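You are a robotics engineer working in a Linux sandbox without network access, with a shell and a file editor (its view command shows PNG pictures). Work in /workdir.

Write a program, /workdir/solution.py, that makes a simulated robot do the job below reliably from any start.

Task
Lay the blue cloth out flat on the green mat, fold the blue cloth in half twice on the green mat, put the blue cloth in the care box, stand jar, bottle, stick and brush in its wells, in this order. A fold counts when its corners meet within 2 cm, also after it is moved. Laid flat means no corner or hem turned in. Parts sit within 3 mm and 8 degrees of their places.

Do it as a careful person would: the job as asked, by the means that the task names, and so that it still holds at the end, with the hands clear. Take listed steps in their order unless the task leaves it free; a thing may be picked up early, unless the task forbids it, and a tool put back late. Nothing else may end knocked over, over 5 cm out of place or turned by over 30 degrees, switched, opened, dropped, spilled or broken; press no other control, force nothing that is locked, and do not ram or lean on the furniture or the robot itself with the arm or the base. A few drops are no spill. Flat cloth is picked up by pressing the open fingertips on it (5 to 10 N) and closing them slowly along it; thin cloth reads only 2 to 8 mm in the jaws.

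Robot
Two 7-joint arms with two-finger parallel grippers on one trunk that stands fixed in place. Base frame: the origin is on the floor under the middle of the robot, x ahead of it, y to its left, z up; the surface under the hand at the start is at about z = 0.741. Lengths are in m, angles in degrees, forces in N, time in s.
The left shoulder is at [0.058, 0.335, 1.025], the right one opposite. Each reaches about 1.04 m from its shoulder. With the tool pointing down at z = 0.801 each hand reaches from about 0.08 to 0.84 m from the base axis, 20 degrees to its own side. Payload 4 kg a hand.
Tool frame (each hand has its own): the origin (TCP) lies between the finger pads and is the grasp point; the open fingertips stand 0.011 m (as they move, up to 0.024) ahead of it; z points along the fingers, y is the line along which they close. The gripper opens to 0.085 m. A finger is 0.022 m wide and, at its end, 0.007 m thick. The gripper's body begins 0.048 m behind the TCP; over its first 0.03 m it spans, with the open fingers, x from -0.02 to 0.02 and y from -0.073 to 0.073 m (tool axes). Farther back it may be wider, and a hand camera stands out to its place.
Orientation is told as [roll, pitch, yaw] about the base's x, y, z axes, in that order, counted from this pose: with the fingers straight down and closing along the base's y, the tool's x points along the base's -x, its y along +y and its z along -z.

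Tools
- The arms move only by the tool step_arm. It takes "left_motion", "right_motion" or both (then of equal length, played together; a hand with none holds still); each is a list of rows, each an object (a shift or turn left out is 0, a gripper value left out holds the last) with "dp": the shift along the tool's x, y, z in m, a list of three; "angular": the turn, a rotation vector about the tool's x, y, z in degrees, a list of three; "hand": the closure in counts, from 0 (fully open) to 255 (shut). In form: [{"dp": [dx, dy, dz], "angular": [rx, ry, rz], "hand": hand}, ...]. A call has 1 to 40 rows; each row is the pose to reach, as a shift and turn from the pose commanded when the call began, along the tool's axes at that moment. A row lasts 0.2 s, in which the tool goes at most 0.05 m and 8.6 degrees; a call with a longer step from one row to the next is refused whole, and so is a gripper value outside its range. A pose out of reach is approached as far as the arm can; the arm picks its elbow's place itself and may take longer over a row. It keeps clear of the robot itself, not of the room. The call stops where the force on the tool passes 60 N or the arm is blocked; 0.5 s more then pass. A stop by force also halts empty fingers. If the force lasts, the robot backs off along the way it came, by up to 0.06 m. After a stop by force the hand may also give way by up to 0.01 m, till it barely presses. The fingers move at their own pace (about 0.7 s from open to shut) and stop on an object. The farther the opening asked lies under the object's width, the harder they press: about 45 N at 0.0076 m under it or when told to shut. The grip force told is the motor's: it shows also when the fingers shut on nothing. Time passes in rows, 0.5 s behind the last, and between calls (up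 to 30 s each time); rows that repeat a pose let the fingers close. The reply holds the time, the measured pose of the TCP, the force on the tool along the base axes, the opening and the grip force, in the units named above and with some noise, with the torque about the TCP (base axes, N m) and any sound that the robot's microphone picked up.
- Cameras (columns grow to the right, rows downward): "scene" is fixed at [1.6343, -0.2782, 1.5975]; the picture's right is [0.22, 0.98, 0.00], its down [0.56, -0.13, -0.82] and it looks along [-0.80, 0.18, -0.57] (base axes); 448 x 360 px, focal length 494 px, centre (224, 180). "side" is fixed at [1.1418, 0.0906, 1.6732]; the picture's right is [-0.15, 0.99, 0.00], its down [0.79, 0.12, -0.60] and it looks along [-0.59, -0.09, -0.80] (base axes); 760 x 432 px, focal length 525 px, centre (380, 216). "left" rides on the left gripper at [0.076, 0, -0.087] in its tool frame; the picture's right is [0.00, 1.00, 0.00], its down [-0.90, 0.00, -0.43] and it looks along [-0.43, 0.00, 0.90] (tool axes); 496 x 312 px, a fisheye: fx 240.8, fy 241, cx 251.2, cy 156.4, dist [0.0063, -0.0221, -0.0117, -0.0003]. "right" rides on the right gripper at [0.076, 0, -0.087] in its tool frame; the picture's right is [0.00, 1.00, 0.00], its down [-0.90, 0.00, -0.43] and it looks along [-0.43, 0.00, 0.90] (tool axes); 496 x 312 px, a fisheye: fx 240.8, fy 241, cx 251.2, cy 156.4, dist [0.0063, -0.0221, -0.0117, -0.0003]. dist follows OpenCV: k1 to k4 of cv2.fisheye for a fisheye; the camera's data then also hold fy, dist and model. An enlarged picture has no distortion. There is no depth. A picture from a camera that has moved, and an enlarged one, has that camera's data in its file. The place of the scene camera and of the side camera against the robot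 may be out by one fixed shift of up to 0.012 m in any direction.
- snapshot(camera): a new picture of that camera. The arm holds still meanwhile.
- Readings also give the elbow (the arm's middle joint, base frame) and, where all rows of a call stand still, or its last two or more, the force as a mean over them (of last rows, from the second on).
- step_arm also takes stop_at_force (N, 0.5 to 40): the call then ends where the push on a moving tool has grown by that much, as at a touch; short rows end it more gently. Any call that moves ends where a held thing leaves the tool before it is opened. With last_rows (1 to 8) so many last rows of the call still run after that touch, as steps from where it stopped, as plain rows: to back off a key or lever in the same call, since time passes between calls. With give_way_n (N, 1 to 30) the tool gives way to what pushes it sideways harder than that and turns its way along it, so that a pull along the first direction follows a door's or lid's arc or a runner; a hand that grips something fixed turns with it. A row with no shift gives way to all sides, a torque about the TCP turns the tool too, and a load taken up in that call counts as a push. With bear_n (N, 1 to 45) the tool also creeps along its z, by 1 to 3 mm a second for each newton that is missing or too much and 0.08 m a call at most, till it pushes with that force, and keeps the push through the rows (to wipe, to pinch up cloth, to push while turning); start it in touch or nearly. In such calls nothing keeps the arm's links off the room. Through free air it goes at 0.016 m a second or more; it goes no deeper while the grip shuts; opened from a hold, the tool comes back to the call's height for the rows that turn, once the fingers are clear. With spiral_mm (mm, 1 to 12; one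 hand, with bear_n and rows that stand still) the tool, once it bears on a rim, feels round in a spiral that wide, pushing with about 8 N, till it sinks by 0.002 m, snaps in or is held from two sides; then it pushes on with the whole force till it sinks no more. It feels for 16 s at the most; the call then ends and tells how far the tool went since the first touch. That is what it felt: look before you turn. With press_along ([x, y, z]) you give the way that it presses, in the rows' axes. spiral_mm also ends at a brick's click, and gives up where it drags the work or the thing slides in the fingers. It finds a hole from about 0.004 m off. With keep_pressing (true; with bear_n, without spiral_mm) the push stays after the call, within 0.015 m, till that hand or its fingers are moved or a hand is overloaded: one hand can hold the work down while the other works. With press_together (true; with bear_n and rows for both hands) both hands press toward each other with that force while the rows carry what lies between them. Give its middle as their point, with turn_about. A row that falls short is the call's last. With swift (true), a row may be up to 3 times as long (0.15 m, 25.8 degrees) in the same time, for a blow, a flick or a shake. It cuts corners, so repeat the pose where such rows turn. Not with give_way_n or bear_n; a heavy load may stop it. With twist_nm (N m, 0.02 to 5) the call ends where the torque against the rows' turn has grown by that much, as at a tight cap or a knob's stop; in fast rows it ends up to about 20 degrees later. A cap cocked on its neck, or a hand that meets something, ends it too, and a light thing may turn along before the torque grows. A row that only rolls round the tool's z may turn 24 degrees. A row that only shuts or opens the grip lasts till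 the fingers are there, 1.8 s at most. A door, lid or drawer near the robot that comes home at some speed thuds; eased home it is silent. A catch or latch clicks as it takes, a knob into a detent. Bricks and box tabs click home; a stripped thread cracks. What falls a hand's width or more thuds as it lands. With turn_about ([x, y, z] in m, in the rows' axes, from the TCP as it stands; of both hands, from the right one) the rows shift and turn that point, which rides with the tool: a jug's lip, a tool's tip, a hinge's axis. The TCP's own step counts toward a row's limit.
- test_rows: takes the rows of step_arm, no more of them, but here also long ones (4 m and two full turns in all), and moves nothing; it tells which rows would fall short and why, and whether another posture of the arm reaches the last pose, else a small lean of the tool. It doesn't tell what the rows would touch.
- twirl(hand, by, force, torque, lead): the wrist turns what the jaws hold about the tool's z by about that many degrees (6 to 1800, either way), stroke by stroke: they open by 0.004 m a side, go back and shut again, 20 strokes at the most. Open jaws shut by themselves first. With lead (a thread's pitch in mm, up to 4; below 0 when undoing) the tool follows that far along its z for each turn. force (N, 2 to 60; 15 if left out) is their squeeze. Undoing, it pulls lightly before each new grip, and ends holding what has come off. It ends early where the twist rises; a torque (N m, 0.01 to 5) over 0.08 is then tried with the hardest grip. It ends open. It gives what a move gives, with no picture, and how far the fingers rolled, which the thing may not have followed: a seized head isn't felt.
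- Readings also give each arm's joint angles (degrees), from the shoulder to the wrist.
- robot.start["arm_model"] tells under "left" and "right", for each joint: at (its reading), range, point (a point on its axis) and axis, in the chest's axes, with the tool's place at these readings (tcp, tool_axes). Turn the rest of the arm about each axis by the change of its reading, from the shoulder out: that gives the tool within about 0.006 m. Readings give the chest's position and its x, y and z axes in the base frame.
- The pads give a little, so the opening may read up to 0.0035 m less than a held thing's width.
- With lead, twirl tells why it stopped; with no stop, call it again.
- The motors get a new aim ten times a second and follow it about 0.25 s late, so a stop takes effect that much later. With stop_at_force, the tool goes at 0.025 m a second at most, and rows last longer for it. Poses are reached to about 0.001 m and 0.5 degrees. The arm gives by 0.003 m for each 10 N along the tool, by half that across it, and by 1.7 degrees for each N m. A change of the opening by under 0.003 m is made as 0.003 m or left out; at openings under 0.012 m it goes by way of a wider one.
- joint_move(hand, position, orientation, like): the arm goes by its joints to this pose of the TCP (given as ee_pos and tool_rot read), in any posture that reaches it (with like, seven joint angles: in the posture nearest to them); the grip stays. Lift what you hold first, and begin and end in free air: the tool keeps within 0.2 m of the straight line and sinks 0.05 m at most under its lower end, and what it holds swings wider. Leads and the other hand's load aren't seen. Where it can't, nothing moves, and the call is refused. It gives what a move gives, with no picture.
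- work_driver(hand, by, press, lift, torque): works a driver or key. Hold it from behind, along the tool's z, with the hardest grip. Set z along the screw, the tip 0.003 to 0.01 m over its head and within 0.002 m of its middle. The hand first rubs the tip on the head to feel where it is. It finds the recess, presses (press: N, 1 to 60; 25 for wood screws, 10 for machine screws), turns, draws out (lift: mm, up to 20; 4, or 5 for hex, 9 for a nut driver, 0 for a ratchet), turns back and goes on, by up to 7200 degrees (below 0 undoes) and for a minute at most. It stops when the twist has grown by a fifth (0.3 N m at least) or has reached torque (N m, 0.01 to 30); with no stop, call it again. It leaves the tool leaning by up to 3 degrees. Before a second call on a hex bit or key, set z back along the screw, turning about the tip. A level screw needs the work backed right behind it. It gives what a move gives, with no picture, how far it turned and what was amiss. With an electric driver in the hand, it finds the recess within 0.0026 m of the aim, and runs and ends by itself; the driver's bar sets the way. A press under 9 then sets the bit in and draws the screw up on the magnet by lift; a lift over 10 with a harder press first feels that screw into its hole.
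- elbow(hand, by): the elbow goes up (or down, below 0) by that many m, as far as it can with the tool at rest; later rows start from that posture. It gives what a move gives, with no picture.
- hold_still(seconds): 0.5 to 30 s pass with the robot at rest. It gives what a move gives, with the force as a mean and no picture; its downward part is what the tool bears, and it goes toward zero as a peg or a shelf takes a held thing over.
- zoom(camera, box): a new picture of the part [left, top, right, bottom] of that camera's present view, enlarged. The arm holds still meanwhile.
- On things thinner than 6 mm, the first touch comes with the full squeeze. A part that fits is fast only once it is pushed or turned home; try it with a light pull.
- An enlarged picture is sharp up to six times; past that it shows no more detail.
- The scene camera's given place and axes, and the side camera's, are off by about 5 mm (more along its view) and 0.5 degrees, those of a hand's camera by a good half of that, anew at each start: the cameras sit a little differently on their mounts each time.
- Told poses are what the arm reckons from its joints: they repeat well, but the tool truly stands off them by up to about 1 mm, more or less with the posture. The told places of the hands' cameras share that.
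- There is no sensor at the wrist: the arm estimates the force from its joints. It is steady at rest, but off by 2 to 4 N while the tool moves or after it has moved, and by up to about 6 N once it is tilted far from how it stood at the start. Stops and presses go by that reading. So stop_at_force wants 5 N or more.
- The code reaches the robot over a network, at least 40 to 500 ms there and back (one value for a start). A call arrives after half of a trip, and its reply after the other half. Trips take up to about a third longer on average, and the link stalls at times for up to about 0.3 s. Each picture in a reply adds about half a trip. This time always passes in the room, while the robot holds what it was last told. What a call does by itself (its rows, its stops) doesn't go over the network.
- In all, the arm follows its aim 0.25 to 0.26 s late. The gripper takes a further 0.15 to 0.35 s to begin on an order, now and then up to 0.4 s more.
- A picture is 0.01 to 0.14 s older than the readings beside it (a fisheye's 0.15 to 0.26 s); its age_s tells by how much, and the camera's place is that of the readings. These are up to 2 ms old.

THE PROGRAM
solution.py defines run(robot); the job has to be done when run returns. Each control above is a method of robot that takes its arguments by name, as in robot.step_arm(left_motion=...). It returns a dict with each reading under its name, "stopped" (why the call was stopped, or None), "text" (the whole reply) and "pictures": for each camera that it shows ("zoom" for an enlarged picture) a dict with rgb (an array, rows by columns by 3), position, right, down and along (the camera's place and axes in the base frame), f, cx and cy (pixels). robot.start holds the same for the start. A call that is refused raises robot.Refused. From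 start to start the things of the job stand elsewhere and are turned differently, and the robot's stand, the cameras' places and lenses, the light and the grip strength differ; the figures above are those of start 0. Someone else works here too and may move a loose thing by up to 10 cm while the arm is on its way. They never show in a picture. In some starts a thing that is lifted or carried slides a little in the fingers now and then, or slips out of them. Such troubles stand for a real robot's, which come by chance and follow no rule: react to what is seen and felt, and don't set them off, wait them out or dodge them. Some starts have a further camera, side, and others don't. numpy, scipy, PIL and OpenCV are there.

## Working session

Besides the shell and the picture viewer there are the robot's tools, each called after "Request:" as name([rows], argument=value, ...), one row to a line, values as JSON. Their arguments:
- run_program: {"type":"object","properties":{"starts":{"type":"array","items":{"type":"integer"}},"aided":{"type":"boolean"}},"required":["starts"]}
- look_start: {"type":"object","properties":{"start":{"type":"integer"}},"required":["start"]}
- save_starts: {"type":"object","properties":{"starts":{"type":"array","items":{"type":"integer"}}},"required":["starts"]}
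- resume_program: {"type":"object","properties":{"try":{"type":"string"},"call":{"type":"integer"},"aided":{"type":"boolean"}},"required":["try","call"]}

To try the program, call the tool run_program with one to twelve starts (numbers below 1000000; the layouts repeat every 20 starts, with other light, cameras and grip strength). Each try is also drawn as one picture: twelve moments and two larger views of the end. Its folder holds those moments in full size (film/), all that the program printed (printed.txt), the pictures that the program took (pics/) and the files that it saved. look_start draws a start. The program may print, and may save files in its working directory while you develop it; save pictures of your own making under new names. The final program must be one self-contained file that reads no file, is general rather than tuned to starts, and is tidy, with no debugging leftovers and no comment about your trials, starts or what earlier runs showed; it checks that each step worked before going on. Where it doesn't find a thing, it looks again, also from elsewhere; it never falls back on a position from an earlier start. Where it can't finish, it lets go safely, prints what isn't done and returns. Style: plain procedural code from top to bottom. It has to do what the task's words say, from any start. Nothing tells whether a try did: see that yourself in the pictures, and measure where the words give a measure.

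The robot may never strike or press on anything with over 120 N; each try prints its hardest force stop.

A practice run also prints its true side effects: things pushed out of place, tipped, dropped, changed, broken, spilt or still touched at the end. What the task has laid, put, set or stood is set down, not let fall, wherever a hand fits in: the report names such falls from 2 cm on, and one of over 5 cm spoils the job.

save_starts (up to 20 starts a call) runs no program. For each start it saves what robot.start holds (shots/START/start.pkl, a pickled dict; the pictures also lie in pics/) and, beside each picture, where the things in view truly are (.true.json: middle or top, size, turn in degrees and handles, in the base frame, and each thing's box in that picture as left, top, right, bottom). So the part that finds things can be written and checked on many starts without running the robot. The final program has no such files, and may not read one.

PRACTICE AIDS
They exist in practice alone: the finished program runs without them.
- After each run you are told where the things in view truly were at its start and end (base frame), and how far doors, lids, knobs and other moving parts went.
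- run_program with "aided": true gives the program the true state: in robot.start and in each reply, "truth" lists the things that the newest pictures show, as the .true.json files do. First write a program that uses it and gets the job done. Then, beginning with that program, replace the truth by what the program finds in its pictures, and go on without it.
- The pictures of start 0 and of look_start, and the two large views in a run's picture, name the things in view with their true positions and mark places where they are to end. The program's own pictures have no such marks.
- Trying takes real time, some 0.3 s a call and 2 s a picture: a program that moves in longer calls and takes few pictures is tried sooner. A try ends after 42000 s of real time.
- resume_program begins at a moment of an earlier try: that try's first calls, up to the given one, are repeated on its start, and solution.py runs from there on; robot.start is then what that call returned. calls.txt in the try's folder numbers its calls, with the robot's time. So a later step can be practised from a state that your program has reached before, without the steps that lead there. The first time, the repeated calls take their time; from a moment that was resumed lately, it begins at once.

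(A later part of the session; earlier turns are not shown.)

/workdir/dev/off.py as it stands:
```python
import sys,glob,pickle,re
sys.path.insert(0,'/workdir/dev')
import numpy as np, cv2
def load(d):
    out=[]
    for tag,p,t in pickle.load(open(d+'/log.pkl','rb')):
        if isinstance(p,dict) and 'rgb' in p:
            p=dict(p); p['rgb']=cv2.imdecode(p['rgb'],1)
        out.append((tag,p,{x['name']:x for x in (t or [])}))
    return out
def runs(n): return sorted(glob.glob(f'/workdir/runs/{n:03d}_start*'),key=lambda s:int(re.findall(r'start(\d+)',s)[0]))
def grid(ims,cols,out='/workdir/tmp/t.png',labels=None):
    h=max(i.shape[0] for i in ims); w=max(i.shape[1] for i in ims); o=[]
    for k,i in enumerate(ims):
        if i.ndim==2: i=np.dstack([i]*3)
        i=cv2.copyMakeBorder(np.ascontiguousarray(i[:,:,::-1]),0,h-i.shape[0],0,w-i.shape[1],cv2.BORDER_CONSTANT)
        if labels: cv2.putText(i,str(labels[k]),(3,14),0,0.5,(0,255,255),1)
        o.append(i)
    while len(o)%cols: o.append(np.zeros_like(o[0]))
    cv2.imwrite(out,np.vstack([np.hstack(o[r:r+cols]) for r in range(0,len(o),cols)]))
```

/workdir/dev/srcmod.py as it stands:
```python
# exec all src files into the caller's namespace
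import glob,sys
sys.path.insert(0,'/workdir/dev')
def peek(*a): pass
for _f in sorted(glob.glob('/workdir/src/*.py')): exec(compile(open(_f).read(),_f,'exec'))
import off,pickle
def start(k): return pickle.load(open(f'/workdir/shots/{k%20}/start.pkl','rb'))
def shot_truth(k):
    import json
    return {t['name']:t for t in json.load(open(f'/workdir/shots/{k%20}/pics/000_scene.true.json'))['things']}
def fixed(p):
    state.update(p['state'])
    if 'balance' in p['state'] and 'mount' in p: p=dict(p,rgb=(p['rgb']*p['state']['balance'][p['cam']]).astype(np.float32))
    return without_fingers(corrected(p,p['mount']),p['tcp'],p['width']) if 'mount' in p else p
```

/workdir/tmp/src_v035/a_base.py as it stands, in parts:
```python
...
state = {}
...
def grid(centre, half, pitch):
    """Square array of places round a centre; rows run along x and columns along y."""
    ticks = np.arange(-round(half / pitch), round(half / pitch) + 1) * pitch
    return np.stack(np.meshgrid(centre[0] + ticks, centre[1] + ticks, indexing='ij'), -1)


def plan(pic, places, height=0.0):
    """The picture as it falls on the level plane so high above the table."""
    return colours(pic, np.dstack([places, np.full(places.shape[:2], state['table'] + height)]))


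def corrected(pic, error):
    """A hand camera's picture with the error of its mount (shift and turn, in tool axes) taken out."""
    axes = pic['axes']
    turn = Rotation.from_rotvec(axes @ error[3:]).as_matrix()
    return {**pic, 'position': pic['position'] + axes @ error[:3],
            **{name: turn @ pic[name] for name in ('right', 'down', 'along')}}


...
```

```bash
cd /workdir; cat > tmp/v7.py <<'E'
import sys,glob,re
for d in sorted(glob.glob(f'/workdir/runs/{int(sys.argv[1]):03d}_start*')):
    out=[]
    for l in open(d+'/notes.txt'):
        w=l.split()
        if w[1]=='cloth':
            m=re.match(r'\S+ cloth (?:\(([\d.]+), \[(.*?)\]\)|None) sides \[(.*?)\] gaps \[(.*?)\] slack (\S+)',l)
            a=float(m[1] or 0)
            out.append(f'{a:.2f}'+(f'(g{max(map(int,m[4].split(",")))} s{m[5]})' if a>0.85 else ''))
        elif w[1]=='hem': out.append(('N' if 'neat True' in l else 'r')+('near' if ' -1.0 ' in l else 'far'))
        elif w[1] in('haul','stretch'): out.append(w[1][:2])
        elif w[1]=='pinch' and (', 0.0,' in l): out.append('MISS')
    print(d.split('start')[-1],' '.join(out))
E
python3 tmp/v7.py 30; echo; python3 tmp/v7.py 31; grep -n "holding\|held(" src/i_things.py src/g_discs.py; cat dev/plans.py
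```

```text
23 0.28 ha 0.73 Nfar MISS 0.71 Nfar 0.78 Nfar MISS 0.72 Nfar 0.55 Nnear 0.98(g5 s13) 0.50 rfar 0.24 0.26
26 0.27 ha 0.76 Nfar 0.79 Nnear 0.93(g7 s54) st 0.98(g7 s16) 0.50 rfar MISS rfar rfar rfar 0.44
27 0.24 ha 0.66 Nfar 0.82 Nnear 0.97(g5 s12) 0.53 rfar 0.26 0.27
29 0.24 ha 0.82 Nfar 0.82 Nnear 0.96(g6 s20) 0.51 rfar 0.27 0.26
32 0.27 ha 0.64 rfar 0.86(g21 s49) Nnear 0.93(g8 s34) st 0.98(g8 s12) 0.53 rfar 0.26 0.27
33 0.30 ha 0.66 rfar 0.66 rfar 0.87(g12 s49) Nnear 0.95(g8 s37) st 0.98(g7 s14) 0.52 rfar 0.26 0.27
34 0.24 ha 0.65 Nfar 0.81 Nnear 0.97(g8 s17) 0.51 rfar 0.26 0.26
35 0.27 ha 0.77 Nfar 0.83 Nnear 0.93(g7 s37) st 0.89(g7 s28) st 0.93(g7 s36) Nfar 0.86(g14 s51) Nnear
36 0.21 ha 0.63 Nnear 0.65 Nfar 0.85 Nnear 0.95(g9 s29) st 0.98(g6 s9) 0.50 rfar rfar 0.29 0.27
37 0.25 ha 0.79 Nfar 0.79 Nnear 0.99(g7 s10) 0.53 rfar 0.26 0.26
38 0.27 ha 0.34 ha 0.81 Nfar 0.79 Nnear 0.94(g5 s49) st 0.98(g5 s14) 0.51 rfar 0.26 0.27
39 0.25 ha 0.55 rfar 0.61 Nnear 0.80 st 0.83 st 0.86(g9 s55) Nnear 0.92(g7 s30) st 0.93(g11 s23) 0.49 rfar 0.26 0.27

22 0.28 ha 0.80 Nfar 0.84 Nnear 0.95(g7 s39) st 0.99(g5 s13) 0.50 rfar 0.27 0.30
23 0.28 ha 0.74 Nfar 0.80 Nnear 0.98(g6 s10) 0.50 rfar 0.28 0.25
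24 0.27 ha 0.80 Nfar 0.83 Nnear 1.00(g6 s9) 0.50 MISS 0.50
26 0.27 ha 0.78 Nfar 0.85 Nnear 0.96(g5 s24) st 0.96(g8 s24) st 0.94(g9 s22) Nfar MISS 0.93(g11 s25) Nfar
27 0.24 ha 0.67 Nnear 0.60 Nfar 0.79 Nnear 0.95(g7 s12) 0.50 rfar 0.25 0.26
28 0.29 ha 0.59 rnear 0.70 Nnear MISS 0.67 Nnear 0.60 Nfar 0.77 Nnear
31 0.25 ha 0.76 Nfar 0.82 Nnear 0.85 st 0.90(g11 s41) st 0.94(g8 s22) Nnear
32 0.27 ha 0.62 Nfar 0.82 Nnear 0.94(g7 s34) st 0.92(g10 s42) st 0.96(g10 s9) Nnear
33 0.30 ha 0.60 Nfar 0.85 Nnear 0.96(g9 s12) 0.93(g8 s27) rfar 0.49 0.49
34 0.24 ha 0.75 rfar 0.90(g17 s32) Nnear 0.96(g7 s34) st 0.94(g14 s18) Nnear
37 0.25 ha 0.62 Nfar 0.79 Nnear 1.00(g5 s5) 0.53 rfar 0.27 0.27
38 0.27 ha 0.34 ha 0.70 Nfar 0.78 Nnear 0.98(g6 s12) 0.52 rfar 0.27 0.26
# python3 dev/plans.py RUN [starts] [regex] [half] [cols]: plan views of logged looks with true corners
import sys,re; sys.path.insert(0,'/workdir/dev')
from srcmod import *
n=int(sys.argv[1]); st=sys.argv[2].split(',') if len(sys.argv)>2 and sys.argv[2]!='all' else None; pat=sys.argv[3] if len(sys.argv)>3 else 'look_at_cloth'
half=float(sys.argv[4]) if len(sys.argv)>4 else 0.25; cols=int(sys.argv[5]) if len(sys.argv)>5 else 8; W=min(1900//cols,400); ims=[]; lab=[]
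for d in off.runs(n):
    s=d.split('start')[-1]
    if st and s not in st: continue
    for i,(tag,p,T) in enumerate(off.load(d)):
        if not(re.search(pat,tag) and isinstance(p,dict) and 'rgb' in p) or 'model' in p and p['model']=='fisheye' or p['cam'] not in HANDS: continue
        state['table']=p['state']['table']; p=corrected(p,p['mount']); c=np.array(T['blue cloth']['centre'][:2]) if 'blue cloth' in T else p['state']['cloth']
        im=plan(p,grid(c,half,2*half/W)).astype(np.uint8).copy()
        for k,P in enumerate(T.get('blue cloth',{}).get('own_corners',[])):
            u=(int((P[1]-c[1]+half)/(2*half/W)),int((P[0]-c[0]+half)/(2*half/W))); cv2.circle(im,u,2,(255,0,0) if P[2]<0.7455 else (255,255,0),-1)
        ims.append(im); lab.append(f"{s} #{i} t{p['time']:.0f}")
off.grid(ims,cols,labels=lab)
```

```bash
cd /workdir; python3 dev/plans.py 31 22,26,31,32,34 look_at_cloth 0.21 9
```

```text
(no output)
```

View /workdir/tmp/t.png

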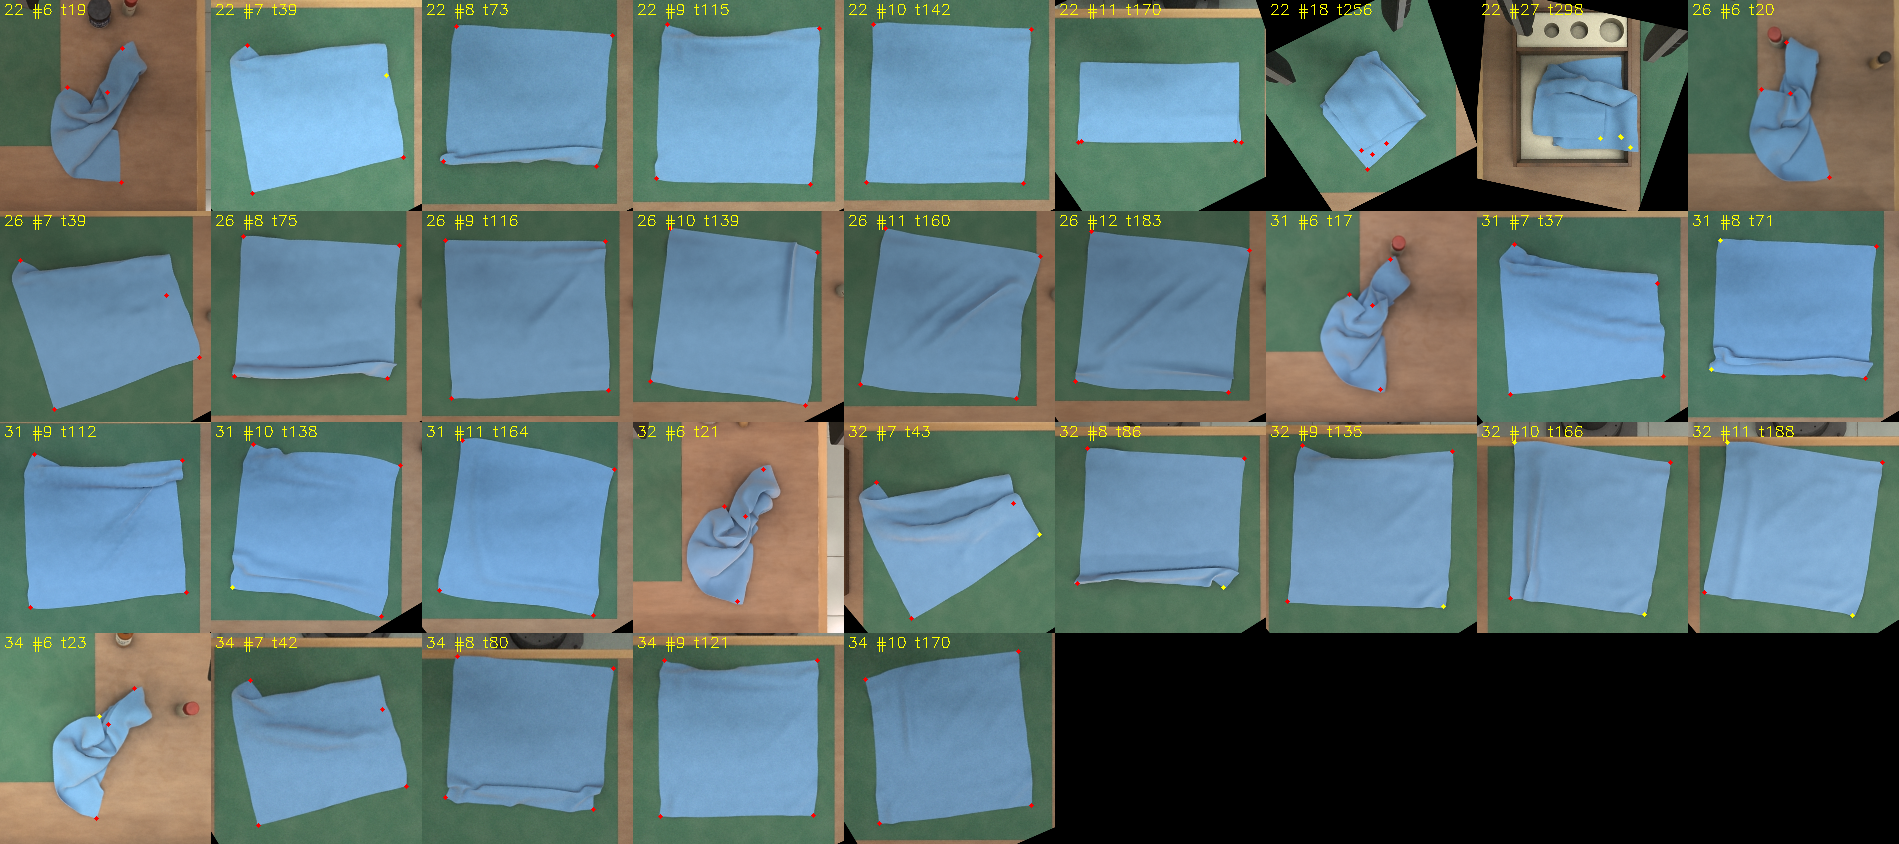

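```bash
cd /workdir; cat > tmp/v8.py <<'E'
import sys,re; sys.path.insert(0,'/workdir/dev')
from srcmod import *
ims=[];lab=[]
for a in sys.argv[1:]:
    n,s,t=a.split(':')
    for i,(tag,p,T) in enumerate(off.load(f'/workdir/runs/{int(n):03d}_start{s}')):
        if 'look_at_cloth' in tag and isinstance(p,dict) and p.get('model')!='fisheye' and abs(p['time']-float(t))<2:
            state['table']=p['state']['table']; p=corrected(p,p['mount']); c=np.array(T['blue cloth']['centre'][:2])
            im=plan(p,grid(c,0.2,0.0007))[:230]; g=im.mean(-1); m=np.median(g[150:220,150:400]); im=np.clip((im-im[150:220,150:400].mean((0,1)))*3+[110,140,190],0,255).astype(np.uint8)
            ims.append(im); lab.append(a)
off.grid(ims,3,labels=lab)
E
for s in 26 32 33 35 36 38; do grep -E "cloth \(0\.9[2-5]" runs/030_start$s/notes.txt | head -1 | awk -v s=$s '{printf "30:%s:%s ",s,$1}'; done > tmp/args; python3 tmp/v8.py 31:22:115 31:32:135 31:34:121 31:31:112 31:26:116 31:24:146 $(cat tmp/args)
```

```text
(no output)
```

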